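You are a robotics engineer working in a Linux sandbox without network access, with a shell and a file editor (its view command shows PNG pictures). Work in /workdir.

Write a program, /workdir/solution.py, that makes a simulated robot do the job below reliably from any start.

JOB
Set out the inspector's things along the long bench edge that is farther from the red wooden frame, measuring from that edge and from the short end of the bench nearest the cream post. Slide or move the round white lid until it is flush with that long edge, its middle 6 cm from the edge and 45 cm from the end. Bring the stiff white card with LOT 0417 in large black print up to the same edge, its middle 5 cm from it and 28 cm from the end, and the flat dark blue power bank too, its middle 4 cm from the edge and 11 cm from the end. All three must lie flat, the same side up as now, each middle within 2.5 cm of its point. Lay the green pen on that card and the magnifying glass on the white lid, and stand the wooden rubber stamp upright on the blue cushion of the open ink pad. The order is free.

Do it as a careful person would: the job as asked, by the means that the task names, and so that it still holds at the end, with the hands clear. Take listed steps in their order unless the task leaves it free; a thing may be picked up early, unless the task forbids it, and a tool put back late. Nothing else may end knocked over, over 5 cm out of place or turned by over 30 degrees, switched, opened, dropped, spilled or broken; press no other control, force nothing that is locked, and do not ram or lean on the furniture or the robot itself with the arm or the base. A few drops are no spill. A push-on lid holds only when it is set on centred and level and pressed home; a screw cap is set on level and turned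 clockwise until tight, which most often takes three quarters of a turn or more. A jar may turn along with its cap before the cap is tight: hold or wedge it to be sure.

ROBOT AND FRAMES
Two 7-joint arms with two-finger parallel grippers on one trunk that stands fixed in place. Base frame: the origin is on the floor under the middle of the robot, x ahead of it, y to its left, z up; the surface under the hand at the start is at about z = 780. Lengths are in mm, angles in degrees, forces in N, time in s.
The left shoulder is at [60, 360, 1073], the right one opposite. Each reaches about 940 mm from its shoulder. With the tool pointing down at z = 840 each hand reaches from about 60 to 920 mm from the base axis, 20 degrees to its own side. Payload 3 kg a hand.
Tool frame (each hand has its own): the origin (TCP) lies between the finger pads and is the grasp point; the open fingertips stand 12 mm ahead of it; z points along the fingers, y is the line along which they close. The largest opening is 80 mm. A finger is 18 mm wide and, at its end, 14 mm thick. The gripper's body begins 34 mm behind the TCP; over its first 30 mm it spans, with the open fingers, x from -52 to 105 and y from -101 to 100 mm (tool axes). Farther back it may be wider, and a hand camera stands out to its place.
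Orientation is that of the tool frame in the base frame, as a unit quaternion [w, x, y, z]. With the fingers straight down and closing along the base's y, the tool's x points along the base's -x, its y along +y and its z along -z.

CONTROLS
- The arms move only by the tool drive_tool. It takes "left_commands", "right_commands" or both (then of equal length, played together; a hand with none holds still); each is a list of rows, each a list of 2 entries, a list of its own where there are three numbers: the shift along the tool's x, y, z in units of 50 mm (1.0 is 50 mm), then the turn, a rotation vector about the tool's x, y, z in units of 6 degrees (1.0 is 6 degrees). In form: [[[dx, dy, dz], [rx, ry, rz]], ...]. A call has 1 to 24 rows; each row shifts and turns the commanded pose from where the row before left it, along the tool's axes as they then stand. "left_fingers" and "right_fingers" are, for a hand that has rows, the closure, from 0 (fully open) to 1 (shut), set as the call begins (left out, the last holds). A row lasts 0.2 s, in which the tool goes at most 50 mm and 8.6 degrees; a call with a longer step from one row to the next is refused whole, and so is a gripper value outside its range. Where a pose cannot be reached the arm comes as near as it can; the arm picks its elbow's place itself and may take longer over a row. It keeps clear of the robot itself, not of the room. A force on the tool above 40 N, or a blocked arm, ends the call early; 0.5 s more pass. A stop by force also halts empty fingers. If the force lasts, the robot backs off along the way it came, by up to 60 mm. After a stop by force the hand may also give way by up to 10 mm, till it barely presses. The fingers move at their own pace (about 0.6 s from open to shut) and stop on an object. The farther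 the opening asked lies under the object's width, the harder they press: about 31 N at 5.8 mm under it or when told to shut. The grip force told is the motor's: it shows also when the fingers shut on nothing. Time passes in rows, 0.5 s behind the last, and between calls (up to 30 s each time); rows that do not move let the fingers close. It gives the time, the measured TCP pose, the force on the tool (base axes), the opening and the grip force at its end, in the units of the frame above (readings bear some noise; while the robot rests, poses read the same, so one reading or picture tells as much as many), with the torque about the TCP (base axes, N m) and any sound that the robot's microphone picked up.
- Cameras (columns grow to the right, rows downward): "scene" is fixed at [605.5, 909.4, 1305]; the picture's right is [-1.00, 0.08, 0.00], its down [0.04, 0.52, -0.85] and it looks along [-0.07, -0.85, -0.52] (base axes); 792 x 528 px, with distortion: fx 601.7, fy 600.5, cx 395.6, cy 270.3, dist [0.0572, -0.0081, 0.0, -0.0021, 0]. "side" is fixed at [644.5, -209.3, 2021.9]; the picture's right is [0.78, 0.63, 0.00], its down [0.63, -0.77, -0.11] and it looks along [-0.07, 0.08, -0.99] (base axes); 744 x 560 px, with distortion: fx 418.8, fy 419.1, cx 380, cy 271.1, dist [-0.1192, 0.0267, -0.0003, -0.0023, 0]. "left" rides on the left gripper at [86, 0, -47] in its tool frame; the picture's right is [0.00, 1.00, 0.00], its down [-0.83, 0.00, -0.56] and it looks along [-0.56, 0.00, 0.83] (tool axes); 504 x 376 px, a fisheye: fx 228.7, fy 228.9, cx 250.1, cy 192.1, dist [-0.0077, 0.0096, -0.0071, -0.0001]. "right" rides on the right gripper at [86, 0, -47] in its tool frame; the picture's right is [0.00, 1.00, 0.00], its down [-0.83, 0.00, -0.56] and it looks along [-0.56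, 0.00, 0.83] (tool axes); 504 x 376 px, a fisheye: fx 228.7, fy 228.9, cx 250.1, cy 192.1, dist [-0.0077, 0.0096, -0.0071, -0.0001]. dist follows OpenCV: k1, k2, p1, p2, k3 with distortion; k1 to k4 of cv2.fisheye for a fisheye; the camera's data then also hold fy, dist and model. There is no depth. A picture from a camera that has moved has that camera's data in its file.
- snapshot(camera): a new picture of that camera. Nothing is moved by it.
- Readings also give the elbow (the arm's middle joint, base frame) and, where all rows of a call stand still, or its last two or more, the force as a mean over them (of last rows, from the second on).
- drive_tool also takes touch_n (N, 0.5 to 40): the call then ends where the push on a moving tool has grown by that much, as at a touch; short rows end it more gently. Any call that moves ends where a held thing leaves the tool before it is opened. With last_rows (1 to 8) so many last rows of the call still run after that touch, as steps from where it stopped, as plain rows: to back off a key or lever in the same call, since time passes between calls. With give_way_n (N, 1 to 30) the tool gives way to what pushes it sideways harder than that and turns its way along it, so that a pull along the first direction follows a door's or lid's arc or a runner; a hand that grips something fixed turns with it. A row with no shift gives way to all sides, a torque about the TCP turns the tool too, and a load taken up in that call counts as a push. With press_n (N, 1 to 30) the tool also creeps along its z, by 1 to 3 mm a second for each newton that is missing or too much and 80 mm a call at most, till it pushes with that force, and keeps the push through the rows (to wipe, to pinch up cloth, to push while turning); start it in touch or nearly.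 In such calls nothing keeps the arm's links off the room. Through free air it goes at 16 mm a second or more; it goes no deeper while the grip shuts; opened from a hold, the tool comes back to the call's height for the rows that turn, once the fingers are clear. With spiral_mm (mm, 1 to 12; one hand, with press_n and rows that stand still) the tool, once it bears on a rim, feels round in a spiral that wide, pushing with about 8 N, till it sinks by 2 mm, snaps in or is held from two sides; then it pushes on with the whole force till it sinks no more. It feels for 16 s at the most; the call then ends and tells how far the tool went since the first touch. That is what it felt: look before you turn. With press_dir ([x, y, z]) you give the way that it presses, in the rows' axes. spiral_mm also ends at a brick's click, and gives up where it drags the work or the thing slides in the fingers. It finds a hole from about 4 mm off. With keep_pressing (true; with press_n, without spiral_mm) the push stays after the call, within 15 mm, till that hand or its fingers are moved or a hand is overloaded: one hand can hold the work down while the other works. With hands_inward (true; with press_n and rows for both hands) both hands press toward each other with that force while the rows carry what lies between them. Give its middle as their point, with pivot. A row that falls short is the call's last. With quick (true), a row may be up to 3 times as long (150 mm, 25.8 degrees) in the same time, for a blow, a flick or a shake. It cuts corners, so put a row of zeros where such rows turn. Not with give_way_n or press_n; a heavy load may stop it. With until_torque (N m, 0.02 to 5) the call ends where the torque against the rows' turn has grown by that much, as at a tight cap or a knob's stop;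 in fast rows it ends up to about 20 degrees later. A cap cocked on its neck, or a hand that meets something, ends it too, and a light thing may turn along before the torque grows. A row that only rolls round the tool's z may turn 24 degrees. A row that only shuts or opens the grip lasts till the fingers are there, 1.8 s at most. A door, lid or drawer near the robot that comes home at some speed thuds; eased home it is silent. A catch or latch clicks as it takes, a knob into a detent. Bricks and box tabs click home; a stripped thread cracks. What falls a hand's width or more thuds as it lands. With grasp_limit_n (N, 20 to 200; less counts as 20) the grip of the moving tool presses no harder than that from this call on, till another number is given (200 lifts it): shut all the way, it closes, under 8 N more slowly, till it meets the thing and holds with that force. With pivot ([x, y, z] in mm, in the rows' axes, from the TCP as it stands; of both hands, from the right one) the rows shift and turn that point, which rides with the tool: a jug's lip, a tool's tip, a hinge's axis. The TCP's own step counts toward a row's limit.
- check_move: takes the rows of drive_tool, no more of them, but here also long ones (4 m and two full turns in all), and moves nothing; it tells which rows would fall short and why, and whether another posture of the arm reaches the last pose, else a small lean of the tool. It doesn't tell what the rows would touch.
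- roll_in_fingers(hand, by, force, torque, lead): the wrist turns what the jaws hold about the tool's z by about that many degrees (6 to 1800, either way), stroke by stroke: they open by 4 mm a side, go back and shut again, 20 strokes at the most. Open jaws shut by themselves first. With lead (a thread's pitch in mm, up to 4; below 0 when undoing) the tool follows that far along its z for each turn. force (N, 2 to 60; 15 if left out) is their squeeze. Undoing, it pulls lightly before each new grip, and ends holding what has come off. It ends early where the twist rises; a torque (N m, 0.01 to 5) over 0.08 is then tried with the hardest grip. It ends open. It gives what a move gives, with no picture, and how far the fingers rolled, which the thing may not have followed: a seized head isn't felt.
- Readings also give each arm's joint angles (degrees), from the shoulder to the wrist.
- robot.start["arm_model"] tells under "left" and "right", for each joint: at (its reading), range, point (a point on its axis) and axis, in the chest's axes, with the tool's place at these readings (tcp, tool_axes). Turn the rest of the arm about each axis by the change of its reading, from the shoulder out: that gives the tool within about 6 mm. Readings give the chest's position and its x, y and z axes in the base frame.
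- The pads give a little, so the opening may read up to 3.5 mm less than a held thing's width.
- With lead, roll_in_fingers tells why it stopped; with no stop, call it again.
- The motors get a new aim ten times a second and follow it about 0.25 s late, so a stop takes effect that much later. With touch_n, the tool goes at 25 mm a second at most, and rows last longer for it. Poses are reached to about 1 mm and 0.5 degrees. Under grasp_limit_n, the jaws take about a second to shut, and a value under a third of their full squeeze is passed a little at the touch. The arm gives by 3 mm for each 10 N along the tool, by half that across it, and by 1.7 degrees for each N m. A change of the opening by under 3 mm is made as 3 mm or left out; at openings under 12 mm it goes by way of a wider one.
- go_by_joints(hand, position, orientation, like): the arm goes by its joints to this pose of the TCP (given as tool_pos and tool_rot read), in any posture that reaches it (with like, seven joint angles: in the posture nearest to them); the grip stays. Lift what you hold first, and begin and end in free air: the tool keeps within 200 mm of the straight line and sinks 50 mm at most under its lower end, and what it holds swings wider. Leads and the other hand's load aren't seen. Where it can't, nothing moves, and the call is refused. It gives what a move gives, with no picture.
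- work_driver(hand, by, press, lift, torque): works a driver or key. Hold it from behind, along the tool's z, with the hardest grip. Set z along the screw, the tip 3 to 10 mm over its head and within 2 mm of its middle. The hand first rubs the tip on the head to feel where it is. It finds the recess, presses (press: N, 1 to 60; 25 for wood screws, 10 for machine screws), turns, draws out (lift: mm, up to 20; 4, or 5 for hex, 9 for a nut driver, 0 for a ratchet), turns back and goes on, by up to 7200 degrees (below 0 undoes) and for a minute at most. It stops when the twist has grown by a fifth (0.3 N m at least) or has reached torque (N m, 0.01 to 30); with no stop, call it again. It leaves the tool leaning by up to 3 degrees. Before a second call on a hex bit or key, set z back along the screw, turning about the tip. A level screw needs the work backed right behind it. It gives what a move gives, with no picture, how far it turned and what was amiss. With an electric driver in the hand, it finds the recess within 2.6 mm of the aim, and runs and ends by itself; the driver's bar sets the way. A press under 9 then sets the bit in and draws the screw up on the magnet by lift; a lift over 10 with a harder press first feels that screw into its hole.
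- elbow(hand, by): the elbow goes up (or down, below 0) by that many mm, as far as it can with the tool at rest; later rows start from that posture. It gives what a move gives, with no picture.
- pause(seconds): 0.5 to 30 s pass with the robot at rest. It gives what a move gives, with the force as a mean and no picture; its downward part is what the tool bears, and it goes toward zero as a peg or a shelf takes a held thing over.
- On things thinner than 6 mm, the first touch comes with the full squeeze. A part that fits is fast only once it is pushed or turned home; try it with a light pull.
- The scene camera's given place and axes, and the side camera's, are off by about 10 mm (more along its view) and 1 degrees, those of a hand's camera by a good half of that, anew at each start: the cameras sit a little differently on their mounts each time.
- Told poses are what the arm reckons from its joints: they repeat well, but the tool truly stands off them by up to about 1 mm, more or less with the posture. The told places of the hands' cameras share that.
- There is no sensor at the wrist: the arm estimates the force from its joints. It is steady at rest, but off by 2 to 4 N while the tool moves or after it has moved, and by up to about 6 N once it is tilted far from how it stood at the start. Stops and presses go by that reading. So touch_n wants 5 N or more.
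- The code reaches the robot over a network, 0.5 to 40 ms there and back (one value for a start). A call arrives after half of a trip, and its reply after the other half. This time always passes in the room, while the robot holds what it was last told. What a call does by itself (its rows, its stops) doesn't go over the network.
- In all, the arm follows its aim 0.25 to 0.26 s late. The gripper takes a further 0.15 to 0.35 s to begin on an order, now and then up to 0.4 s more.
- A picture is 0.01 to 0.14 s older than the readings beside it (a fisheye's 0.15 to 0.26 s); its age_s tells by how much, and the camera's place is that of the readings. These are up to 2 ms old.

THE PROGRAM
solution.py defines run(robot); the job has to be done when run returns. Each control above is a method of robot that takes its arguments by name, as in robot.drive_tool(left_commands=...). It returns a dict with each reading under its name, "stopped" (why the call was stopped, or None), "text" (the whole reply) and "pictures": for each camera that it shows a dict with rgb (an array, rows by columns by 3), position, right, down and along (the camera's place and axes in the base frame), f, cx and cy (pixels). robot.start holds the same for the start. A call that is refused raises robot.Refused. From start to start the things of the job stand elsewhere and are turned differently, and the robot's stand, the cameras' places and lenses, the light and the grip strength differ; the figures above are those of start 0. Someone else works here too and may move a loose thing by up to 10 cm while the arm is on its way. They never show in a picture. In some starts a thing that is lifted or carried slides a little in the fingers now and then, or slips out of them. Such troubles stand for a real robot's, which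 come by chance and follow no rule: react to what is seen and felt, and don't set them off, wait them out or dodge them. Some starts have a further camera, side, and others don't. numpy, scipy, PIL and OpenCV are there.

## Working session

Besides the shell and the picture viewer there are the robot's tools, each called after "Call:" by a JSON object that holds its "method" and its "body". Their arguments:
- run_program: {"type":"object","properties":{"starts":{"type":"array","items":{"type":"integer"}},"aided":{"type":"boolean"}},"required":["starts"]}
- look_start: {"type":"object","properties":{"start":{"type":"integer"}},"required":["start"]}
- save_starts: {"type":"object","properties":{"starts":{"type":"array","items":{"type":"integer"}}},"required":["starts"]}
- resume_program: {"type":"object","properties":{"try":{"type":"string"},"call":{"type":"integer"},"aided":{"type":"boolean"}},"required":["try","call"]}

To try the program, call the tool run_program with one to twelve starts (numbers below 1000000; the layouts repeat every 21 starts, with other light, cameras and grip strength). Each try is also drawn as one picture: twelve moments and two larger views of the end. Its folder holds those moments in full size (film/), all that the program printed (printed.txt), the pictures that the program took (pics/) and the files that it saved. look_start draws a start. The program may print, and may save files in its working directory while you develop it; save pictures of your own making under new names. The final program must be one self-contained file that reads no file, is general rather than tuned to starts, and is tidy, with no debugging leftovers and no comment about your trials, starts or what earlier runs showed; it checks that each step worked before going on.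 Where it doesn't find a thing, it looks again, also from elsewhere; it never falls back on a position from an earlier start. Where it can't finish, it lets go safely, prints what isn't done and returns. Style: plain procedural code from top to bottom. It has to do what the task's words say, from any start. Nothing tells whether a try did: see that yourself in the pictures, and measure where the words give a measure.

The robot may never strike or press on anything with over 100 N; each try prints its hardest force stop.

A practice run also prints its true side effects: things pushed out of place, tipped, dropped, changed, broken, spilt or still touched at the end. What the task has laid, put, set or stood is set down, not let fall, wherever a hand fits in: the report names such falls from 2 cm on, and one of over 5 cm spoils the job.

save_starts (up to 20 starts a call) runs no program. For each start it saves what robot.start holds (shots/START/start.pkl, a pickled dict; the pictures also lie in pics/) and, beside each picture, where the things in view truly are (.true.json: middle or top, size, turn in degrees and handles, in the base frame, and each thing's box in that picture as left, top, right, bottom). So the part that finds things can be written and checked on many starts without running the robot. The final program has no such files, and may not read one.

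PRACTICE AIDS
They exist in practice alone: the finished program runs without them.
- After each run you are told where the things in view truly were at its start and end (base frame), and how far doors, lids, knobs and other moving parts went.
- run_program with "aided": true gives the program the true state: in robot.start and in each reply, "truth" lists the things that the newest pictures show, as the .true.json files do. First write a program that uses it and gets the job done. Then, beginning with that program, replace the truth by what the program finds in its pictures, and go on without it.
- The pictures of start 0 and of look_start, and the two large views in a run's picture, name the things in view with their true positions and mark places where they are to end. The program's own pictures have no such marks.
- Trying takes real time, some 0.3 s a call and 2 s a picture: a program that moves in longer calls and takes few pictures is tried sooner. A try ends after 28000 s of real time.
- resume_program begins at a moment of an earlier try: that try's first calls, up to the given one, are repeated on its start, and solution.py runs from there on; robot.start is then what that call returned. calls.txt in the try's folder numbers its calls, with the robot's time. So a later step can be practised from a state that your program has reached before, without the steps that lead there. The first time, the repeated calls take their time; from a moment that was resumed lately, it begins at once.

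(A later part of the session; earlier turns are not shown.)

Call:
{"method": "run_program", "body": {"starts": [138,139,140,141,142,143,144,145,146,147,148,158]}}

```text
start 138: the program ran to its end; ended at 381 s after 192 calls; force stops 0; side effects: none; picture: runs/049_start138/film.png
truly, at the start (base frame, mm): lid middle [600.0, 140.0, 785.0], turned 90.0 degrees; bare bench strip top [530.0, -70.0, 780.0], turned 90.0 degrees; inspection card middle [480.0, 402.0, 780.0], turned 90.0 degrees; power bank middle [641.0, 378.0, 787.0], turned 90.0 degrees; pen middle [440.0, -80.0, 785.0], turned 90.0 degrees; magnifying glass middle [534.0, -397.0, 789.0], turned 43.0 degrees; rubber stamp middle [590.0, -123.0, 819.0], turned 25.0 degrees; ink pad top [617.0, -5.0, 794.0], turned 101.0 degrees; blue-slip bag middle [735.0, 161.0, 910.0], turned 90.0 degrees; ink pad middle [581.0, -12.0, 788.0], turned 101.0 degrees; green-slip bag middle [735.0, -3.0, 895.0], turned 90.0 degrees; black desk fan plug middle [894.0, 305.0, 915.0], turned 90.0 degrees
truly, at the end (base frame, mm): lid middle [460.0, 100.0, 785.0], turned 92.0 degrees; bare bench strip top [530.0, -70.0, 780.0], turned 90.0 degrees; inspection card middle [450.0, 269.0, 780.0], turned 90.0 degrees; power bank middle [440.0, 449.0, 787.0], turned 90.0 degrees; pen middle [452.0, 269.0, 786.0], turned 90.0 degrees; magnifying glass middle [457.0, 93.0, 798.0], turned 60.0 degrees; rubber stamp middle [614.0, -6.0, 833.0], turned -80.0 degrees; ink pad top [617.0, -5.0, 794.0], turned 101.0 degrees; stud bag middle [517.0, -847.0, 880.0], turned 90.0 degrees
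truly, parts that move: fan rotor turns from 0 (shut) to 360 (open) degrees: -0 at the start, -0 to -0 on the way, -0 at the end
All six things are set out.

start 139: the program ran to its end; ended at 356 s after 179 calls; force stops 0; side effects: none; picture: runs/049_start139/film.png
truly, at the start (base frame, mm): lid middle [550.0, 90.0, 785.0], turned 90.0 degrees; bare bench strip top [480.0, -120.0, 780.0], turned 90.0 degrees; inspection card middle [421.0, 315.0, 780.0], turned 90.0 degrees; power bank middle [574.0, 254.0, 787.0], turned 90.0 degrees; pen middle [408.0, -111.0, 785.0], turned 77.0 degrees; magnifying glass middle [432.0, -342.0, 789.0], turned 3.0 degrees; rubber stamp middle [568.0, -356.0, 819.0], turned -107.0 degrees; ink pad top [567.0, -106.0, 794.0], turned -176.0 degrees; green-slip bag middle [685.0, -52.0, 895.0], turned 90.0 degrees; ink pad middle [569.0, -142.0, 788.0], turned -176.0 degrees; blue-slip bag middle [685.0, 112.0, 910.0], turned 90.0 degrees; steel bowl middle [730.0, -260.0, 809.0], turned 90.0 degrees; black desk fan plug middle [844.0, 255.0, 915.0], turned 90.0 degrees; rejected pin middle [716.0, -260.0, 788.0], turned 84.0 degrees; rejected pin middle [730.0, -258.0, 788.0], turned -85.0 degrees; rejected pin middle [744.0, -263.0, 788.0], turned 98.0 degrees
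truly, at the end (base frame, mm): lid middle [410.0, 48.0, 785.0], turned 93.0 degrees; bare bench strip top [480.0, -120.0, 780.0], turned 90.0 degrees; inspection card middle [400.0, 218.0, 780.0], turned 91.0 degrees; power bank middle [390.0, 387.0, 787.0], turned 90.0 degrees; pen middle [403.0, 220.0, 786.0], turned 91.0 degrees; magnifying glass middle [407.0, 44.0, 798.0], turned 60.0 degrees; rubber stamp middle [568.0, -101.0, 833.0], turned 179.0 degrees; ink pad top [567.0, -106.0, 794.0], turned -176.0 degrees; stud bag middle [468.0, -897.0, 880.0], turned 90.0 degrees; collar bag middle [667.0, -698.0, 815.0], turned 90.0 degrees; blue rag middle [679.0, -720.0, 813.0], its own corners [[742.0, -817.0, 783.0], [767.0, -657.0, 781.0], [630.0, -631.0, 796.0], [592.0, -777.0, 782.0]], 68% lying open
truly, parts that move: fan rotor turns from 0 (shut) to 360 (open) degrees: -0 at the start, -0 to -0 on the way, -0 at the end
The power bank slipped from the fingers; looking for it.
All six things are set out.

start 140: the program ran to its end; ended at 344 s after 173 calls; force stops 0; side effects: none; picture: runs/049_start140/film.png
truly, at the start (base frame, mm): lid middle [550.0, 90.0, 785.0], turned 90.0 degrees; bare bench strip top [480.0, -120.0, 780.0], turned 90.0 degrees; inspection card middle [432.0, 288.0, 780.0], turned 90.0 degrees; power bank middle [602.0, 365.0, 787.0], turned 90.0 degrees; pen middle [359.0, -223.0, 785.0], turned -90.0 degrees; magnifying glass middle [439.0, -364.0, 789.0], turned -82.0 degrees; rubber stamp middle [578.0, -248.0, 819.0], turned 109.0 degrees; ink pad top [484.0, -93.0, 794.0], turned -117.0 degrees; blue-slip bag middle [685.0, 112.0, 910.0], turned 90.0 degrees; black desk fan plug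 middle [844.0, 255.0, 915.0], turned 90.0 degrees; green-slip bag middle [685.0, -52.0, 895.0], turned 90.0 degrees; steel bowl middle [730.0, -260.0, 809.0], turned 90.0 degrees; rejected pin middle [716.0, -260.0, 788.0], turned 84.0 degrees; rejected pin middle [730.0, -258.0, 788.0], turned -85.0 degrees; rejected pin middle [744.0, -263.0, 788.0], turned 98.0 degrees; black desk fan cord middle [875.0, 253.0, 813.0]
truly, at the end (base frame, mm): lid middle [410.0, 49.0, 785.0], turned 91.0 degrees; bare bench strip top [480.0, -120.0, 780.0], turned 90.0 degrees; inspection card middle [404.0, 217.0, 780.0], turned 91.0 degrees; power bank middle [392.0, 389.0, 787.0], turned 90.0 degrees; pen middle [403.0, 220.0, 786.0], turned -90.0 degrees; magnifying glass middle [406.0, 55.0, 798.0], turned -60.0 degrees; rubber stamp middle [483.0, -94.0, 833.0], turned 66.0 degrees; ink pad top [484.0, -93.0, 794.0], turned -117.0 degrees; stud bag middle [468.0, -897.0, 880.0], turned 90.0 degrees; collar bag middle [667.0, -698.0, 815.0], turned 90.0 degrees; blue rag middle [679.0, -720.0, 813.0], its own corners [[742.0, -817.0, 783.0], [767.0, -657.0, 781.0], [630.0, -631.0, 796.0], [592.0, -777.0, 782.0]], 68% lying open
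truly, parts that move: fan rotor turns from 0 (shut) to 360 (open) degrees: -0 at the start, -0 to -0 on the way, -0 at the end
All six things are set out.

start 141: the program ran to its end; ended at 406 s after 202 calls; force stops 0; side effects: none; picture: runs/049_start141/film.png
truly, at the start (base frame, mm): lid middle [750.0, 90.0, 785.0], turned 90.0 degrees; bare bench strip top [680.0, -120.0, 780.0], turned 90.0 degrees; inspection card middle [660.0, 348.0, 780.0], turned 90.0 degrees; power bank middle [788.0, 382.0, 787.0], turned 90.0 degrees; pen middle [601.0, -142.0, 785.0], turned -126.0 degrees; magnifying glass middle [636.0, -359.0, 789.0], turned -78.0 degrees; rubber stamp middle [799.0, -297.0, 819.0], turned -175.0 degrees; ink pad top [758.0, -139.0, 794.0], turned 25.0 degrees; ink pad middle [743.0, -106.0, 788.0], turned 25.0 degrees; blue-slip bag middle [885.0, 112.0, 910.0], turned 90.0 degrees; green-slip bag middle [885.0, -52.0, 895.0], turned 90.0 degrees; black desk fan plug middle [1044.0, 255.0, 915.0], turned 90.0 degrees; rejected pin middle [916.0, -260.0, 788.0], turned 84.0 degrees; steel bowl middle [930.0, -260.0, 809.0], turned 90.0 degrees; rejected pin middle [930.0, -258.0, 788.0], turned -85.0 degrees
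truly, at the end (base frame, mm): lid middle [613.0, 53.0, 785.0], turned 90.0 degrees; bare bench strip top [680.0, -120.0, 780.0], turned 90.0 degrees; inspection card middle [601.0, 221.0, 780.0], turned 91.0 degrees; power bank middle [589.0, 390.0, 787.0], turned 90.0 degrees; pen middle [598.0, 225.0, 786.0], turned -88.0 degrees; magnifying glass middle [611.0, 57.0, 798.0], turned -59.0 degrees; rubber stamp middle [758.0, -141.0, 833.0], turned -156.0 degrees; ink pad top [758.0, -139.0, 794.0], turned 25.0 degrees
truly, parts that move: fan rotor turns from 0 (shut) to 360 (open) degrees: -0 at the start, -0 to -0 on the way, -0 at the end
All six things are set out.

start 142: the program ran to its end; ended at 420 s after 204 calls; force stops 0; side effects: none; picture: runs/049_start142/film.png
truly, at the start (base frame, mm): lid middle [600.0, 90.0, 785.0], turned 90.0 degrees; bare bench strip top [530.0, -120.0, 780.0], turned 90.0 degrees; inspection card middle [661.0, 356.0, 780.0], turned 90.0 degrees; power bank middle [525.0, 405.0, 787.0], turned 90.0 degrees; pen middle [501.0, -173.0, 785.0], turned -12.0 degrees; magnifying glass middle [530.0, -529.0, 789.0], turned 138.0 degrees; rubber stamp middle [494.0, -289.0, 819.0], turned 39.0 degrees; ink pad top [636.0, -60.0, 794.0], turned 90.0 degrees; green-slip bag middle [735.0, -52.0, 895.0], turned 90.0 degrees; ink pad middle [600.0, -60.0, 788.0], turned 90.0 degrees; steel bowl middle [780.0, -260.0, 809.0], turned 90.0 degrees; blue-slip bag middle [735.0, 112.0, 910.0], turned 90.0 degrees; rejected pin middle [766.0, -260.0, 788.0], turned 84.0 degrees; rejected pin middle [780.0, -258.0, 788.0], turned -85.0 degrees; rejected pin middle [794.0, -263.0, 788.0], turned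 98.0 degrees; large pin bag middle [825.0, -458.0, 910.0], turned 90.0 degrees
truly, at the end (base frame, mm): lid middle [461.0, 49.0, 785.0], turned 90.0 degrees; bare bench strip top [530.0, -120.0, 780.0], turned 90.0 degrees; inspection card middle [449.0, 218.0, 780.0], turned 90.0 degrees; power bank middle [440.0, 389.0, 787.0], turned 90.0 degrees; pen middle [449.0, 222.0, 785.0], turned -90.0 degrees; magnifying glass middle [458.0, 42.0, 798.0], turned 75.0 degrees; rubber stamp middle [634.0, -61.0, 833.0], turned 90.0 degrees; ink pad top [636.0, -60.0, 794.0], turned 90.0 degrees; stud bag middle [518.0, -897.0, 880.0], turned 90.0 degrees
truly, parts that move: fan rotor turns from 0 (shut) to 360 (open) degrees: -0 at the start, -0 to -0 on the way, -0 at the end
All six things are set out.

start 143: the program ran to its end; ended at 360 s after 180 calls; force stops 0; side effects: none; picture: runs/049_start143/film.png
truly, at the start (base frame, mm): lid middle [550.0, 90.0, 785.0], turned 90.0 degrees; bare bench strip top [480.0, -120.0, 780.0], turned 90.0 degrees; inspection card middle [398.0, 294.0, 780.0], turned 90.0 degrees; power bank middle [542.0, 333.0, 787.0], turned 90.0 degrees; pen middle [390.0, -130.0, 785.0], turned 90.0 degrees; magnifying glass middle [525.0, -318.0, 789.0], turned 7.0 degrees; rubber stamp middle [609.0, -212.0, 819.0], turned -55.0 degrees; ink pad top [586.0, -60.0, 794.0], turned 90.0 degrees; green-slip bag middle [685.0, -52.0, 895.0], turned 90.0 degrees; steel bowl middle [730.0, -260.0, 809.0], turned 90.0 degrees; blue-slip bag middle [685.0, 112.0, 910.0], turned 90.0 degrees; rejected pin middle [716.0, -260.0, 788.0], turned 84.0 degrees; rejected pin middle [730.0, -258.0, 788.0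], turned -85.0 degrees; rejected pin middle [744.0, -263.0, 788.0], turned 98.0 degrees; ink pad middle [550.0, -60.0, 788.0], turned 90.0 degrees; large pin bag middle [775.0, -458.0, 910.0], turned 90.0 degrees
truly, at the end (base frame, mm): lid middle [415.0, 53.0, 785.0], turned 92.0 degrees; bare bench strip top [480.0, -120.0, 780.0], turned 90.0 degrees; inspection card middle [400.0, 222.0, 780.0], turned 90.0 degrees; power bank middle [390.0, 390.0, 787.0], turned 90.0 degrees; pen middle [401.0, 221.0, 786.0], turned 91.0 degrees; magnifying glass middle [410.0, 46.0, 798.0], turned 60.0 degrees; rubber stamp middle [582.0, -60.0, 833.0], turned -90.0 degrees; ink pad top [586.0, -60.0, 794.0], turned 90.0 degrees; stud bag middle [468.0, -897.0, 880.0], turned 90.0 degrees; collar bag middle [667.0, -698.0, 815.0], turned 90.0 degrees; blue rag middle [679.0, -720.0, 813.0], its own corners [[742.0, -817.0, 783.0], [767.0, -657.0, 781.0], [630.0, -631.0, 796.0], [592.0, -777.0, 782.0]], 68% lying open
All six things are set out.

start 144: the program ran to its end; ended at 405 s after 202 calls; force stops 0; side effects: none; picture: runs/049_start144/film.png
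truly, at the start (base frame, mm): lid middle [550.0, 90.0, 785.0], turned 90.0 degrees; bare bench strip top [480.0, -120.0, 780.0], turned 90.0 degrees; inspection card middle [407.0, 376.0, 780.0], turned 90.0 degrees; power bank middle [556.0, 233.0, 787.0], turned 90.0 degrees; pen middle [417.0, -160.0, 785.0], turned -158.0 degrees; magnifying glass middle [530.0, -302.0, 789.0], turned -174.0 degrees; rubber stamp middle [420.0, -59.0, 819.0], turned 170.0 degrees; ink pad top [586.0, -60.0, 794.0], turned 90.0 degrees; green-slip bag middle [685.0, -53.0, 895.0], turned 90.0 degrees; ink pad middle [550.0, -60.0, 788.0], turned 90.0 degrees; blue-slip bag middle [685.0, 111.0, 910.0], turned 90.0 degrees; steel bowl middle [730.0, -260.0, 809.0], turned 90.0 degrees; rejected pin middle [716.0, -260.0, 788.0], turned 84.0 degrees; rejected pin middle [730.0, -258.0, 788.0], turned -85.0 degrees; rejected pin middle [744.0, -263.0, 788.0], turned 98.0 degrees; large pin bag middle [774.0, -459.0, 910.0], turned 90.0 degrees
truly, at the end (base frame, mm): lid middle [411.0, 50.0, 785.0], turned 90.0 degrees; bare bench strip top [480.0, -120.0, 780.0], turned 90.0 degrees; inspection card middle [398.0, 216.0, 780.0], turned 91.0 degrees; power bank middle [390.0, 400.0, 787.0], turned 90.0 degrees; pen middle [399.0, 218.0, 786.0], turned -89.0 degrees; magnifying glass middle [418.0, 56.0, 798.0], turned -135.0 degrees; rubber stamp middle [582.0, -55.0, 833.0], turned -91.0 degrees; ink pad top [586.0, -60.0, 794.0], turned 90.0 degrees; stud bag middle [467.0, -897.0, 880.0], turned 90.0 degrees; collar bag middle [667.0, -699.0, 815.0], turned 90.0 degrees; blue rag middle [679.0, -721.0, 813.0], its own corners [[742.0, -817.0, 783.0], [767.0, -658.0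, 781.0], [630.0, -631.0, 796.0], [592.0, -778.0, 782.0]], 68% lying open
truly, parts that move: fan rotor turns from 0 (shut) to 360 (open) degrees: -0 at the start, -0 to -0 on the way, -0 at the end
The pen slipped from the fingers; looking for it.
All six things are set out.

start 145: the program ran to its end; ended at 394 s after 194 calls; force stops 0; side effects: none; picture: runs/049_start145/film.png
truly, at the start (base frame, mm): lid middle [750.0, 90.0, 785.0], turned 90.0 degrees; bare bench strip top [680.0, -120.0, 780.0], turned 90.0 degrees; inspection card middle [610.0, 325.0, 780.0], turned 90.0 degrees; power bank middle [777.0, 252.0, 787.0], turned 90.0 degrees; pen middle [747.0, -162.0, 785.0], turned 12.0 degrees; magnifying glass middle [635.0, -382.0, 789.0], turned 145.0 degrees; rubber stamp middle [630.0, -136.0, 819.0], turned 94.0 degrees; ink pad top [786.0, -60.0, 794.0], turned 90.0 degrees; blue-slip bag middle [885.0, 111.0, 910.0], turned 90.0 degrees; ink pad middle [750.0, -60.0, 788.0], turned 90.0 degrees; green-slip bag middle [885.0, -53.0, 895.0], turned 90.0 degrees
truly, at the end (base frame, mm): lid middle [610.0, 51.0, 785.0], turned 91.0 degrees; bare bench strip top [680.0, -120.0, 780.0], turned 90.0 degrees; inspection card middle [599.0, 220.0, 780.0], turned 90.0 degrees; power bank middle [590.0, 389.0, 787.0], turned 90.0 degrees; pen middle [601.0, 214.0, 785.0], turned 90.0 degrees; magnifying glass middle [613.0, 57.0, 798.0], turned -105.0 degrees; rubber stamp middle [782.0, -60.0, 833.0], turned 97.0 degrees; ink pad top [786.0, -60.0, 794.0], turned 90.0 degrees
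truly, parts that move: fan rotor turns from 0 (shut) to 360 (open) degrees: -0 at the start, -0 to -0 on the way, -0 at the end
All six things are set out.

start 146: the program ran to its end; ended at 385 s after 190 calls; force stops 0; side effects: none; picture: runs/049_start146/film.png
truly, at the start (base frame, mm): lid middle [600.0, 90.0, 785.0], turned 90.0 degrees; bare bench strip top [530.0, -120.0, 780.0], turned 90.0 degrees; inspection card middle [536.0, 226.0, 780.0], turned 90.0 degrees; power bank middle [582.0, 432.0, 787.0], turned 90.0 degrees; pen middle [509.0, -230.0, 785.0], turned -134.0 degrees; magnifying glass middle [559.0, -400.0, 789.0], turned -22.0 degrees; rubber stamp middle [620.0, -214.0, 819.0], turned -133.0 degrees; ink pad top [574.0, -35.0, 794.0], turned -164.0 degrees; green-slip bag middle [735.0, -53.0, 895.0], turned 90.0 degrees; steel bowl middle [780.0, -260.0, 809.0], turned 90.0 degrees; ink pad middle [584.0, -70.0, 788.0], turned -164.0 degrees; rejected pin middle [766.0, -260.0, 788.0], turned 84.0 degrees; rejected pin middle [780.0, -258.0, 788.0], turned -85.0 degrees; rejected pin middle [794.0, -263.0, 788.0], turned 98.0 degrees; blue-slip bag middle [735.0, 111.0, 910.0], turned 90.0 degrees; large pin bag middle [824.0, -459.0, 910.0], turned 90.0 degrees
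truly, at the end (base frame, mm): lid middle [463.0, 53.0, 785.0], turned 92.0 degrees; bare bench strip top [530.0, -120.0, 780.0], turned 90.0 degrees; inspection card middle [450.0, 219.0, 780.0], turned 91.0 degrees; power bank middle [440.0, 391.0, 787.0], turned 90.0 degrees; pen middle [450.0, 222.0, 786.0], turned -89.0 degrees; magnifying glass middle [460.0, 45.0, 798.0], turned 60.0 degrees; rubber stamp middle [571.0, -35.0, 833.0], turned -160.0 degrees; ink pad top [574.0, -35.0, 794.0], turned -164.0 degrees; stud bag middle [517.0, -897.0, 880.0], turned 90.0 degrees
The power bank slipped from the fingers; looking for it.
All six things are set out.

start 147: the program ran to its end; ended at 341 s after 170 calls; force stops 0; side effects: none; picture: runs/049_start147/film.png
truly, at the start (base frame, mm): lid middle [750.0, 90.0, 785.0], turned 90.0 degrees; bare bench strip top [680.0, -120.0, 780.0], turned 90.0 degrees; inspection card middle [650.0, 262.0, 780.0], turned 90.0 degrees; power bank middle [792.0, 408.0, 787.0], turned 90.0 degrees; pen middle [605.0, -119.0, 785.0], turned -107.0 degrees; magnifying glass middle [644.0, -377.0, 789.0], turned 65.0 degrees; rubber stamp middle [780.0, -305.0, 819.0], turned -44.0 degrees; ink pad top [786.0, -60.0, 794.0], turned 90.0 degrees; ink pad middle [750.0, -60.0, 788.0], turned 90.0 degrees; green-slip bag middle [885.0, -52.0, 895.0], turned 90.0 degrees; rejected pin middle [916.0, -260.0, 788.0], turned 84.0 degrees; steel bowl middle [930.0, -260.0, 809.0], turned 90.0 degrees; blue-slip bag middle [885.0, 112.0, 910.0], turned 90.0 degrees; rejected pin middle [930.0, -258.0, 788.0], turned -85.0 degrees; rejected pin middle [944.0, -263.0, 788.0], turned 98.0 degrees
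truly, at the end (base frame, mm): lid middle [611.0, 50.0, 785.0], turned 92.0 degrees; bare bench strip top [680.0, -120.0, 780.0], turned 90.0 degrees; inspection card middle [603.0, 218.0, 780.0], turned 88.0 degrees; power bank middle [591.0, 387.0, 787.0], turned 90.0 degrees; pen middle [601.0, 220.0, 786.0], turned -92.0 degrees; magnifying glass middle [609.0, 43.0, 798.0], turned 60.0 degrees; rubber stamp middle [780.0, -60.0, 833.0], turned -92.0 degrees; ink pad top [786.0, -60.0, 794.0], turned 90.0 degrees
truly, parts that move: fan rotor turns from 0 (shut) to 360 (open) degrees: -0 at the start, -0 to -0 on the way, -0 at the end
All six things are set out.

start 148: the program ran to its end; ended at 361 s after 179 calls; force stops 0; side effects: none; picture: runs/049_start148/film.png
truly, at the start (base frame, mm): lid middle [500.0, 90.0, 785.0], turned 90.0 degrees; bare bench strip top [430.0, -120.0, 780.0], turned 90.0 degrees; inspection card middle [406.0, 334.0, 780.0], turned 90.0 degrees; power bank middle [531.0, 325.0, 787.0], turned 90.0 degrees; pen middle [363.0, -109.0, 785.0], turned 60.0 degrees; magnifying glass middle [373.0, -472.0, 789.0], turned -158.0 degrees; rubber stamp middle [495.0, -321.0, 819.0], turned -148.0 degrees; ink pad top [515.0, -70.0, 794.0], turned 170.0 degrees; green-slip bag middle [635.0, -52.0, 895.0], turned 90.0 degrees; blue-slip bag middle [635.0, 112.0, 910.0], turned 90.0 degrees; black desk fan plug middle [794.0, 255.0, 915.0], turned 90.0 degrees; ink pad middle [509.0, -106.0, 788.0], turned 170.0 degrees; steel bowl middle [680.0, -260.0, 809.0], turned 90.0 degrees; rejected pin middle [666.0, -260.0, 788.0], turned 84.0 degrees; rejected pin middle [680.0, -258.0, 788.0],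 turned -85.0 degrees; rejected pin middle [694.0, -263.0, 788.0], turned 98.0 degrees
truly, at the end (base frame, mm): lid middle [362.0, 50.0, 785.0], turned 92.0 degrees; bare bench strip top [430.0, -120.0, 780.0], turned 90.0 degrees; inspection card middle [350.0, 217.0, 780.0], turned 90.0 degrees; power bank middle [339.0, 390.0, 787.0], turned 90.0 degrees; pen middle [351.0, 218.0, 786.0], turned 90.0 degrees; magnifying glass middle [365.0, 61.0, 798.0], turned -105.0 degrees; rubber stamp middle [513.0, -71.0, 833.0], turned 173.0 degrees; ink pad top [515.0, -70.0, 794.0], turned 170.0 degrees; stud bag middle [418.0, -897.0, 880.0], turned 90.0 degrees; collar bag middle [617.0, -698.0, 815.0], turned 90.0 degrees; blue rag middle [629.0, -720.0, 813.0], its own corners [[692.0, -817.0, 783.0], [717.0, -657.0, 781.0], [580.0, -631.0, 796.0], [542.0, -777.0, 782.0]], 68% lying open; white rag middle [689.0, -632.0, 796.0], its own corners [[765.0, -575.0, 781.0], [765.0, -576.0, 783.0], [604.0, -609.0, 815.0], [602.0, -610.0, 807.0]], 39% lying open; large pin bag middle [725.0, -458.0, 910.0], turned 90.0 degrees
All six things are set out.

start 158: the program ran to its end; ended at 390 s after 192 calls; force stops 0; side effects: none; picture: runs/049_start158/film.png
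truly, at the start (base frame, mm): lid middle [550.0, 90.0, 785.0], turned 90.0 degrees; bare bench strip top [480.0, -120.0, 780.0], turned 90.0 degrees; inspection card middle [408.0, 389.0, 780.0], turned 90.0 degrees; power bank middle [540.0, 429.0, 787.0], turned 90.0 degrees; pen middle [363.0, -121.0, 785.0], turned -89.0 degrees; magnifying glass middle [466.0, -241.0, 789.0], turned -92.0 degrees; rubber stamp middle [615.0, -347.0, 819.0], turned -81.0 degrees; ink pad top [490.0, -42.0, 794.0], turned -94.0 degrees; green-slip bag middle [685.0, -53.0, 895.0], turned 90.0 degrees; steel bowl middle [730.0, -260.0, 809.0], turned 90.0 degrees; ink pad middle [526.0, -45.0, 788.0], turned -94.0 degrees; rejected pin middle [716.0, -260.0, 788.0], turned 84.0 degrees; rejected pin middle [730.0, -258.0, 788.0], turned -85.0 degrees; blue-slip bag middle [685.0, 111.0, 910.0], turned 90.0 degrees; rejected pin middle [744.0, -263.0, 788.0], turned 98.0 degrees; black phone middle [951.0, -84.0, 811.0], turned 29.0 degrees
truly, at the end (base frame, mm): lid middle [412.0, 57.0, 785.0], turned 91.0 degrees; bare bench strip top [480.0, -120.0, 780.0], turned 90.0 degrees; inspection card middle [401.0, 220.0, 780.0], turned 90.0 degrees; power bank middle [391.0, 388.0, 787.0], turned 90.0 degrees; pen middle [400.0, 219.0, 786.0], turned -90.0 degrees; magnifying glass middle [416.0, 64.0, 798.0], turned -120.0 degrees; rubber stamp middle [488.0, -41.0, 833.0], turned -94.0 degrees; ink pad top [490.0, -42.0, 794.0], turned -94.0 degrees; stud bag middle [467.0, -897.0, 880.0], turned 90.0 degrees; collar bag middle [667.0, -699.0, 815.0], turned 90.0 degrees; blue rag middle [679.0, -721.0, 813.0], its own corners [[742.0, -817.0, 783.0], [767.0, -658.0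, 781.0], [630.0, -631.0, 796.0], [592.0, -778.0, 782.0]], 68% lying open
All six things are set out.
```

```bash
cd /workdir && cat > ends.py <<'E'
import sys,glob,cv2,numpy as np
ims=[]
for d in sorted(glob.glob(f'runs/{sys.argv[1]}_*')):
    f=sorted(glob.glob(d+'/pics/*_left.png'))[-2]; im=cv2.imread(f)[20:300]
    cv2.putText(im,d.split('_')[1],(5,20),0,.7,(0,255,255),2); ims.append(im)
ims+=[np.zeros_like(ims[0])]*(-len(ims)%3)
cv2.imwrite('m.png',np.vstack([np.hstack(ims[i:i+3]) for i in range(0,len(ims),3)]))
E
python3 ends.py 049
```

```text
(no output)
```

View /workdir/m.png

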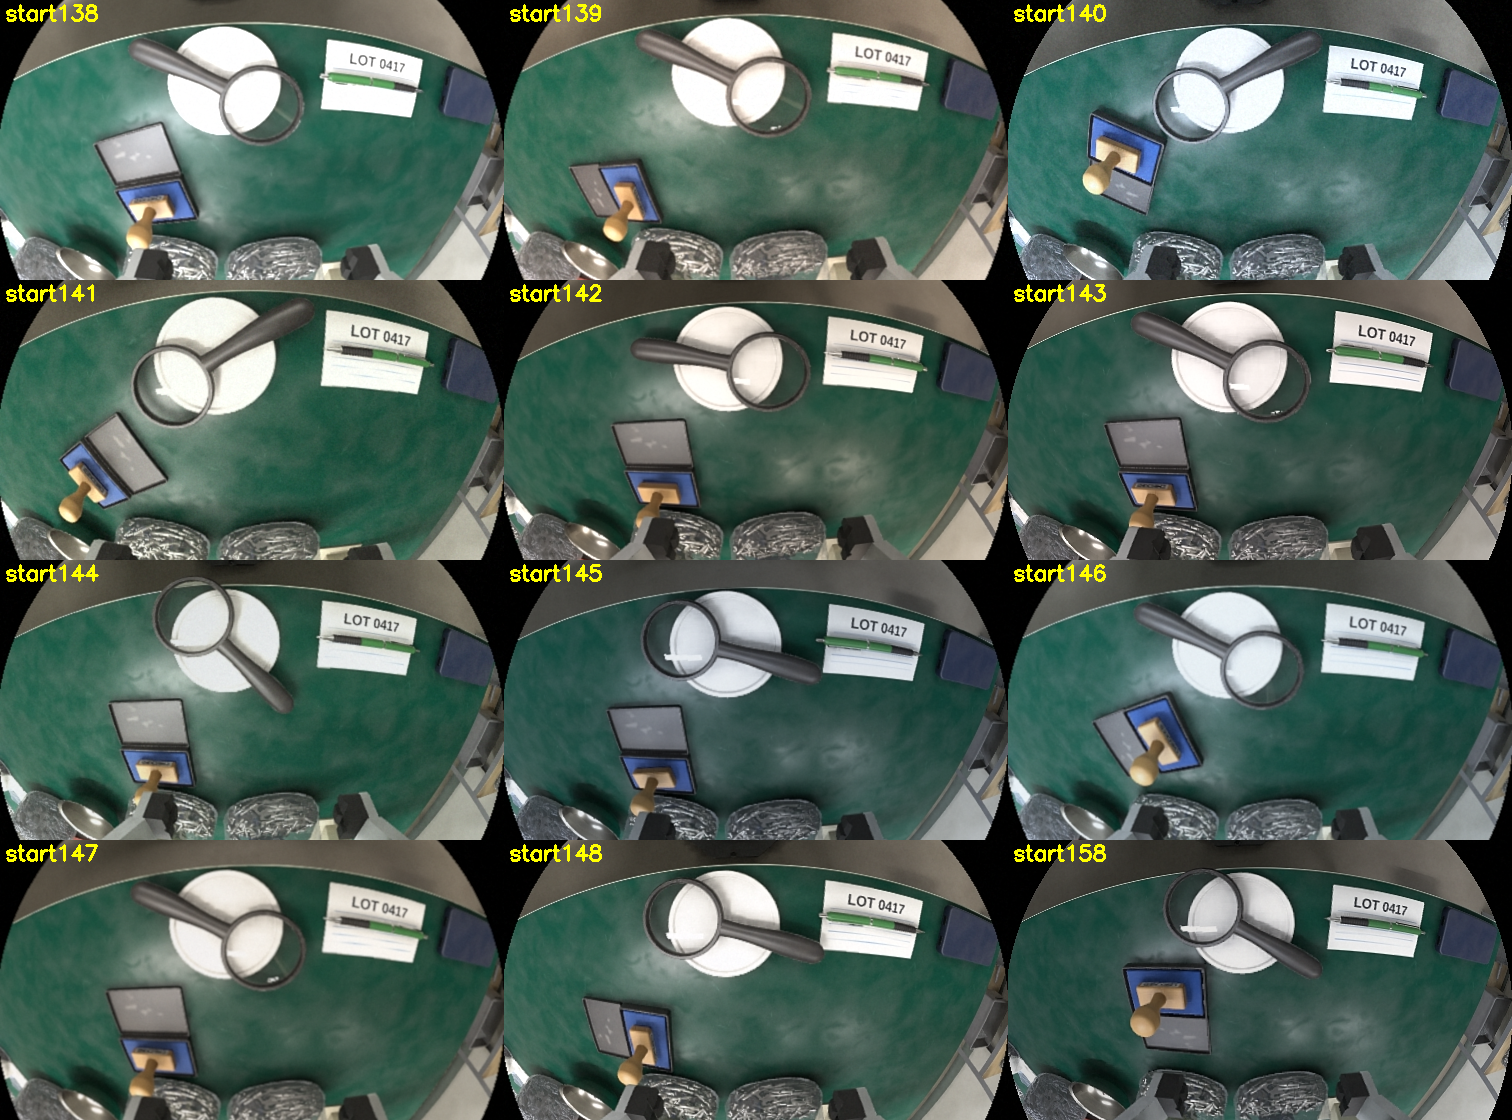

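Call:
{"method": "run_program", "body": {"starts": [149,150,151,152,153,154,155,156,157]}}

```text
start 149: the program ran to its end; ended at 414 s after 197 calls; force stops 0; side effects: none; picture: runs/050_start149/film.png
truly, at the start (base frame, mm): lid middle [750.0, 90.0, 785.0], turned 90.0 degrees; bare bench strip top [680.0, -120.0, 780.0], turned 90.0 degrees; inspection card middle [579.0, 317.0, 780.0], turned 90.0 degrees; power bank middle [666.0, 329.0, 787.0], turned 90.0 degrees; pen middle [701.0, -177.0, 785.0], turned -21.0 degrees; magnifying glass middle [661.0, -404.0, 789.0], turned 19.0 degrees; rubber stamp middle [754.0, -266.0, 819.0], turned 179.0 degrees; ink pad top [786.0, -60.0, 794.0], turned 90.0 degrees; ink pad middle [750.0, -60.0, 788.0], turned 90.0 degrees; green-slip bag middle [885.0, -52.0, 895.0], turned 90.0 degrees; rejected pin middle [916.0, -260.0, 788.0], turned 84.0 degrees; steel bowl middle [930.0, -260.0, 809.0], turned 90.0 degrees; rejected pin middle [930.0, -258.0, 788.0], turned -85.0 degrees; rejected pin middle [944.0, -263.0, 788.0], turned 98.0 degrees; blue-slip bag middle [885.0, 112.0, 910.0], turned 90.0 degrees; large pin bag middle [975.0, -458.0, 910.0], turned 90.0 degrees
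truly, at the end (base frame, mm): lid middle [613.0, 54.0, 785.0], turned 90.0 degrees; bare bench strip top [680.0, -120.0, 780.0], turned 90.0 degrees; inspection card middle [602.0, 220.0, 780.0], turned 91.0 degrees; power bank middle [590.0, 391.0, 787.0], turned 89.0 degrees; pen middle [603.0, 218.0, 786.0], turned 91.0 degrees; magnifying glass middle [607.0, 46.0, 798.0], turned 60.0 degrees; rubber stamp middle [783.0, -58.0, 833.0], turned 92.0 degrees; ink pad top [786.0, -60.0, 794.0], turned 90.0 degrees
All six things are set out.

start 150: the program ran to its end; ended at 408 s after 196 calls; force stops 0; side effects: none; picture: runs/050_start150/film.png
truly, at the start (base frame, mm): lid middle [600.0, 40.0, 785.0], turned 90.0 degrees; bare bench strip top [530.0, -170.0, 780.0], turned 90.0 degrees; inspection card middle [627.0, 320.0, 780.0], turned 90.0 degrees; power bank middle [542.0, 341.0, 787.0], turned 90.0 degrees; pen middle [555.0, -263.0, 785.0], turned 109.0 degrees; magnifying glass middle [580.0, -529.0, 789.0], turned 148.0 degrees; rubber stamp middle [490.0, -299.0, 819.0], turned -83.0 degrees; ink pad top [636.0, -110.0, 794.0], turned 90.0 degrees; ink pad middle [600.0, -110.0, 788.0], turned 90.0 degrees; blue-slip bag middle [735.0, 61.0, 910.0], turned 90.0 degrees; green-slip bag middle [735.0, -103.0, 895.0], turned 90.0 degrees; rejected pin middle [766.0, -310.0, 788.0], turned 84.0 degrees; steel bowl middle [780.0, -310.0, 809.0], turned 90.0 degrees; rejected pin middle [780.0, -308.0, 788.0], turned -85.0 degrees; rejected pin middle [794.0, -313.0, 788.0], turned 98.0 degrees; black desk fan plug middle [894.0, 205.0, 915.0], turned 90.0 degrees
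truly, at the end (base frame, mm): lid middle [465.0, -1.0, 785.0], turned 90.0 degrees; bare bench strip top [530.0, -170.0, 780.0], turned 90.0 degrees; inspection card middle [452.0, 168.0, 780.0], turned 91.0 degrees; power bank middle [442.0, 334.0, 787.0], turned 90.0 degrees; pen middle [454.0, 171.0, 786.0], turned 91.0 degrees; magnifying glass middle [469.0, 6.0, 798.0], turned -120.0 degrees; rubber stamp middle [631.0, -106.0, 833.0], turned -91.0 degrees; ink pad top [636.0, -110.0, 794.0], turned 90.0 degrees
truly, parts that move: fan rotor turns from 0 (shut) to 360 (open) degrees: -0 at the start, -0 to -0 on the way, -0 at the end
All six things are set out.

start 151: the program ran to its end; ended at 414 s after 207 calls; force stops 0; side effects: none; picture: runs/050_start151/film.png
truly, at the start (base frame, mm): lid middle [650.0, 90.0, 785.0], turned 90.0 degrees; bare bench strip top [580.0, -120.0, 780.0], turned 90.0 degrees; inspection card middle [677.0, 227.0, 780.0], turned 90.0 degrees; power bank middle [708.0, 375.0, 787.0], turned 90.0 degrees; pen middle [521.0, -114.0, 785.0], turned 115.0 degrees; magnifying glass middle [603.0, -470.0, 789.0], turned 90.0 degrees; rubber stamp middle [680.0, -246.0, 819.0], turned 126.0 degrees; ink pad top [648.0, -135.0, 794.0], turned -7.0 degrees; ink pad middle [652.0, -99.0, 788.0], turned -7.0 degrees; green-slip bag middle [785.0, -52.0, 895.0], turned 90.0 degrees; steel bowl middle [830.0, -260.0, 809.0], turned 90.0 degrees; rejected pin middle [816.0, -260.0, 788.0], turned 84.0 degrees; blue-slip bag middle [785.0, 112.0, 910.0], turned 90.0 degrees; rejected pin middle [830.0, -258.0, 788.0], turned -85.0 degrees; rejected pin middle [844.0, -263.0, 788.0], turned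 98.0 degrees
truly, at the end (base frame, mm): lid middle [515.0, 49.0, 785.0], turned 91.0 degrees; bare bench strip top [580.0, -120.0, 780.0], turned 90.0 degrees; inspection card middle [502.0, 219.0, 780.0], turned 89.0 degrees; power bank middle [490.0, 389.0, 787.0], turned 90.0 degrees; pen middle [502.0, 219.0, 786.0], turned 89.0 degrees; magnifying glass middle [512.0, 41.0, 798.0], turned 75.0 degrees; rubber stamp middle [647.0, -135.0, 833.0], turned 174.0 degrees; ink pad top [648.0, -135.0, 794.0], turned -7.0 degrees; stud bag middle [568.0, -897.0, 880.0], turned 90.0 degrees
truly, parts that move: fan rotor turns from 0 (shut) to 360 (open) degrees: -0 at the start, -0 to -0 on the way, -0 at the end
All six things are set out.

start 152: the program ran to its end; ended at 391 s after 186 calls; force stops 0; side effects: none; picture: runs/050_start152/film.png
truly, at the start (base frame, mm): lid middle [550.0, 40.0, 785.0], turned 90.0 degrees; bare bench strip top [480.0, -170.0, 780.0], turned 90.0 degrees; inspection card middle [448.0, 325.0, 780.0], turned 90.0 degrees; power bank middle [526.0, 385.0, 787.0], turned 90.0 degrees; pen middle [418.0, -210.0, 785.0], turned -177.0 degrees; magnifying glass middle [453.0, -388.0, 789.0], turned 132.0 degrees; rubber stamp middle [607.0, -299.0, 819.0], turned -107.0 degrees; ink pad top [586.0, -110.0, 794.0], turned 90.0 degrees; green-slip bag middle [685.0, -102.0, 895.0], turned 90.0 degrees; steel bowl middle [730.0, -310.0, 809.0], turned 90.0 degrees; rejected pin middle [716.0, -310.0, 788.0], turned 84.0 degrees; rejected pin middle [730.0, -308.0, 788.0], turned -85.0 degrees; rejected pin middle [744.0, -313.0, 788.0], turned 98.0 degrees; ink pad middle [550.0, -110.0, 788.0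], turned 90.0 degrees; blue-slip bag middle [685.0, 62.0, 910.0], turned 90.0 degrees; large pin bag middle [775.0, -508.0, 910.0], turned 90.0 degrees
truly, at the end (base frame, mm): lid middle [411.0, -3.0, 785.0], turned 91.0 degrees; bare bench strip top [480.0, -170.0, 780.0], turned 90.0 degrees; inspection card middle [404.0, 169.0, 780.0], turned 90.0 degrees; power bank middle [391.0, 339.0, 787.0], turned 90.0 degrees; pen middle [403.0, 170.0, 786.0], turned 89.0 degrees; magnifying glass middle [412.0, -15.0, 798.0], turned 105.0 degrees; rubber stamp middle [578.0, -109.0, 833.0], turned -90.0 degrees; ink pad top [586.0, -110.0, 794.0], turned 90.0 degrees; stud bag middle [468.0, -947.0, 880.0], turned 90.0 degrees; collar bag middle [667.0, -748.0, 815.0], turned 90.0 degrees
All six things are set out.

start 153: the program ran to its end; ended at 387 s after 185 calls; force stops 0; side effects: none; picture: runs/050_start153/film.png
truly, at the start (base frame, mm): lid middle [600.0, 90.0, 785.0], turned 90.0 degrees; bare bench strip top [530.0, -120.0, 780.0], turned 90.0 degrees; inspection card middle [633.0, 357.0, 780.0], turned 90.0 degrees; power bank middle [518.0, 398.0, 787.0], turned 90.0 degrees; pen middle [474.0, -121.0, 785.0], turned 73.0 degrees; magnifying glass middle [483.0, -372.0, 789.0], turned 143.0 degrees; rubber stamp middle [585.0, -185.0, 819.0], turned -19.0 degrees; ink pad top [636.0, -60.0, 794.0], turned 90.0 degrees; steel bowl middle [780.0, -260.0, 809.0], turned 90.0 degrees; rejected pin middle [766.0, -260.0, 788.0], turned 84.0 degrees; rejected pin middle [780.0, -258.0, 788.0], turned -85.0 degrees; green-slip bag middle [735.0, -52.0, 895.0], turned 90.0 degrees; rejected pin middle [794.0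, -263.0, 788.0], turned 98.0 degrees; blue-slip bag middle [735.0, 112.0, 910.0], turned 90.0 degrees; ink pad middle [600.0, -60.0, 788.0], turned 90.0 degrees; large pin bag middle [825.0, -458.0, 910.0], turned 90.0 degrees
truly, at the end (base frame, mm): lid middle [464.0, 50.0, 785.0], turned 90.0 degrees; bare bench strip top [530.0, -120.0, 780.0], turned 90.0 degrees; inspection card middle [451.0, 219.0, 780.0], turned 89.0 degrees; power bank middle [440.0, 388.0, 787.0], turned 90.0 degrees; pen middle [451.0, 220.0, 786.0], turned 90.0 degrees; magnifying glass middle [467.0, 59.0, 798.0], turned -105.0 degrees; rubber stamp middle [631.0, -63.0, 833.0], turned 84.0 degrees; ink pad top [636.0, -60.0, 794.0], turned 90.0 degrees; stud bag middle [518.0, -897.0, 880.0], turned 90.0 degrees
truly, parts that move: fan rotor turns from 0 (shut) to 360 (open) degrees: -0 at the start, -0 to -0 on the way, -0 at the end
All six things are set out.

start 154: the program ran to its end; ended at 424 s after 207 calls; force stops 0; side effects: none; picture: runs/050_start154/film.png
truly, at the start (base frame, mm): lid middle [550.0, 90.0, 785.0], turned 90.0 degrees; bare bench strip top [480.0, -120.0, 780.0], turned 90.0 degrees; inspection card middle [427.0, 337.0, 780.0], turned 90.0 degrees; power bank middle [574.0, 307.0, 787.0], turned 90.0 degrees; pen middle [402.0, -103.0, 785.0], turned -139.0 degrees; magnifying glass middle [435.0, -369.0, 789.0], turned -124.0 degrees; rubber stamp middle [565.0, -235.0, 819.0], turned -79.0 degrees; ink pad top [537.0, -21.0, 794.0], turned 177.0 degrees; steel bowl middle [730.0, -260.0, 809.0], turned 90.0 degrees; green-slip bag middle [685.0, -52.0, 895.0], turned 90.0 degrees; rejected pin middle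 [716.0, -260.0, 788.0], turned 84.0 degrees; rejected pin middle [730.0, -258.0, 788.0], turned -85.0 degrees; rejected pin middle [744.0, -263.0, 788.0], turned 98.0 degrees; large pin bag middle [775.0, -458.0, 910.0], turned 90.0 degrees; ink pad middle [535.0, -57.0, 788.0], turned 177.0 degrees; blue-slip bag middle [685.0, 112.0, 910.0], turned 90.0 degrees
truly, at the end (base frame, mm): lid middle [413.0, 52.0, 785.0], turned 90.0 degrees; bare bench strip top [480.0, -120.0, 780.0], turned 90.0 degrees; inspection card middle [398.0, 219.0, 780.0], turned 91.0 degrees; power bank middle [390.0, 390.0, 787.0], turned 90.0 degrees; pen middle [398.0, 219.0, 786.0], turned -90.0 degrees; magnifying glass middle [414.0, 59.0, 798.0], turned -105.0 degrees; rubber stamp middle [532.0, -20.0, 833.0], turned -5.0 degrees; ink pad top [537.0, -21.0, 794.0], turned 177.0 degrees; stud bag middle [468.0, -897.0, 880.0], turned 90.0 degrees; collar bag middle [667.0, -698.0, 815.0], turned 90.0 degrees; blue rag middle [679.0, -720.0, 813.0], its own corners [[742.0, -817.0, 783.0], [767.0, -657.0, 781.0], [630.0, -631.0, 796.0], [592.0, -777.0, 782.0]], 68% lying open
truly, parts that move: fan rotor turns from 0 (shut) to 360 (open) degrees: -0 at the start, -0 to -0 on the way, -0 at the end
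All six things are set out.

start 155: the program ran to its end; ended at 410 s after 200 calls; force stops 0; side effects: none; picture: runs/050_start155/film.png
truly, at the start (base frame, mm): lid middle [600.0, 140.0, 785.0], turned 90.0 degrees; bare bench strip top [530.0, -70.0, 780.0], turned 90.0 degrees; inspection card middle [474.0, 415.0, 780.0], turned 90.0 degrees; power bank middle [618.0, 319.0, 787.0], turned 90.0 degrees; pen middle [455.0, -174.0, 785.0], turned 165.0 degrees; magnifying glass middle [592.0, -349.0, 789.0], turned -123.0 degrees; rubber stamp middle [610.0, -166.0, 819.0], turned -174.0 degrees; ink pad top [636.0, -10.0, 794.0], turned 90.0 degrees; green-slip bag middle [735.0, -2.0, 895.0], turned 90.0 degrees; ink pad middle [600.0, -10.0, 788.0], turned 90.0 degrees; steel bowl middle [780.0, -210.0, 809.0], turned 90.0 degrees; rejected pin middle [766.0, -210.0, 788.0], turned 84.0 degrees; rejected pin middle [780.0, -208.0, 788.0], turned -85.0 degrees; rejected pin middle [794.0, -213.0, 788.0], turned 98.0 degrees; blue-slip bag middle [735.0, 162.0, 910.0], turned 90.0 degrees; large pin bag middle [825.0, -408.0, 910.0], turned 90.0 degrees
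truly, at the end (base frame, mm): lid middle [461.0, 99.0, 785.0], turned 92.0 degrees; bare bench strip top [530.0, -70.0, 780.0], turned 90.0 degrees; inspection card middle [451.0, 271.0, 780.0], turned 90.0 degrees; power bank middle [441.0, 449.0, 787.0], turned 90.0 degrees; pen middle [454.0, 273.0, 786.0], turned 90.0 degrees; magnifying glass middle [464.0, 108.0, 798.0], turned -104.0 degrees; rubber stamp middle [628.0, -7.0, 833.0], turned -85.0 degrees; ink pad top [636.0, -10.0, 794.0], turned 90.0 degrees; stud bag middle [518.0, -847.0, 880.0], turned 90.0 degrees
truly, parts that move: fan rotor turns from 0 (shut) to 360 (open) degrees: -0 at the start, -0 to -0 on the way, -0 at the end
The power bank slipped from the fingers; looking for it.
All six things are set out.

start 156: the program ran to its end; ended at 375 s after 180 calls; force stops 0; side effects: none; picture: runs/050_start156/film.png
truly, at the start (base frame, mm): lid middle [550.0, 90.0, 785.0], turned 90.0 degrees; bare bench strip top [480.0, -120.0, 780.0], turned 90.0 degrees; inspection card middle [424.0, 320.0, 780.0], turned 90.0 degrees; power bank middle [607.0, 310.0, 787.0], turned 90.0 degrees; pen middle [390.0, -130.0, 785.0], turned 90.0 degrees; magnifying glass middle [435.0, -508.0, 789.0], turned -51.0 degrees; rubber stamp middle [581.0, -333.0, 819.0], turned 26.0 degrees; ink pad top [507.0, -118.0, 794.0], turned -5.0 degrees; green-slip bag middle [685.0, -53.0, 895.0], turned 90.0 degrees; steel bowl middle [730.0, -260.0, 809.0], turned 90.0 degrees; blue-slip bag middle [685.0, 111.0, 910.0], turned 90.0 degrees; rejected pin middle [716.0, -260.0, 788.0], turned 84.0 degrees; rejected pin middle [730.0, -258.0, 788.0], turned -85.0 degrees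; rejected pin middle [744.0, -263.0, 788.0], turned 98.0 degrees; black desk fan plug middle [844.0, 255.0, 915.0], turned 90.0 degrees; ink pad middle [510.0, -82.0, 788.0], turned -5.0 degrees
truly, at the end (base frame, mm): lid middle [412.0, 50.0, 785.0], turned 90.0 degrees; bare bench strip top [480.0, -120.0, 780.0], turned 90.0 degrees; inspection card middle [400.0, 217.0, 780.0], turned 90.0 degrees; power bank middle [391.0, 389.0, 787.0], turned 89.0 degrees; pen middle [404.0, 218.0, 785.0], turned 91.0 degrees; magnifying glass middle [408.0, 45.0, 798.0], turned 60.0 degrees; rubber stamp middle [505.0, -116.0, 833.0], turned -3.0 degrees; ink pad top [507.0, -118.0, 794.0], turned -5.0 degrees; stud bag middle [467.0, -897.0, 880.0], turned 90.0 degrees; collar bag middle [667.0, -699.0, 815.0], turned 90.0 degrees; blue rag middle [679.0, -721.0, 813.0], its own corners [[742.0, -817.0, 783.0], [767.0, -658.0, 781.0], [630.0, -631.0, 796.0], [592.0, -778.0, 782.0]], 68% lying open
truly, parts that move: fan rotor turns from 0 (shut) to 360 (open) degrees: -0 at the start, -0 to -0 on the way, -0 at the end
All six things are set out.

start 157: the program ran to its end; ended at 401 s after 193 calls; force stops 0; side effects: none; picture: runs/050_start157/film.png
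truly, at the start (base frame, mm): lid middle [550.0, 40.0, 785.0], turned 90.0 degrees; bare bench strip top [480.0, -170.0, 780.0], turned 90.0 degrees; inspection card middle [431.0, 376.0, 780.0], turned 90.0 degrees; power bank middle [564.0, 389.0, 787.0], turned 90.0 degrees; pen middle [418.0, -203.0, 785.0], turned 8.0 degrees; magnifying glass middle [551.0, -474.0, 789.0], turned -162.0 degrees; rubber stamp middle [604.0, -238.0, 819.0], turned 116.0 degrees; ink pad top [586.0, -110.0, 794.0], turned 90.0 degrees; steel bowl middle [730.0, -310.0, 809.0], turned 90.0 degrees; green-slip bag middle [685.0, -103.0, 895.0], turned 90.0 degrees; rejected pin middle [716.0, -310.0, 788.0], turned 84.0 degrees; rejected pin middle [730.0, -308.0, 788.0], turned -85.0 degrees; rejected pin middle [744.0, -313.0, 788.0], turned 98.0 degrees; ink pad middle [550.0, -110.0, 788.0], turned 90.0 degrees; large pin bag middle [774.0, -509.0, 910.0], turned 90.0 degrees; black desk fan plug middle [844.0, 205.0, 915.0], turned 90.0 degrees
truly, at the end (base frame, mm): lid middle [413.0, 0.0, 785.0], turned 90.0 degrees; bare bench strip top [480.0, -170.0, 780.0], turned 90.0 degrees; inspection card middle [400.0, 170.0, 780.0], turned 91.0 degrees; power bank middle [390.0, 339.0, 787.0], turned 90.0 degrees; pen middle [402.0, 170.0, 785.0], turned 92.0 degrees; magnifying glass middle [414.0, 6.0, 798.0], turned -105.0 degrees; rubber stamp middle [584.0, -112.0, 833.0], turned 90.0 degrees; ink pad top [586.0, -110.0, 794.0], turned 90.0 degrees; stud bag middle [467.0, -947.0, 880.0], turned 90.0 degrees
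All six things are set out.
```

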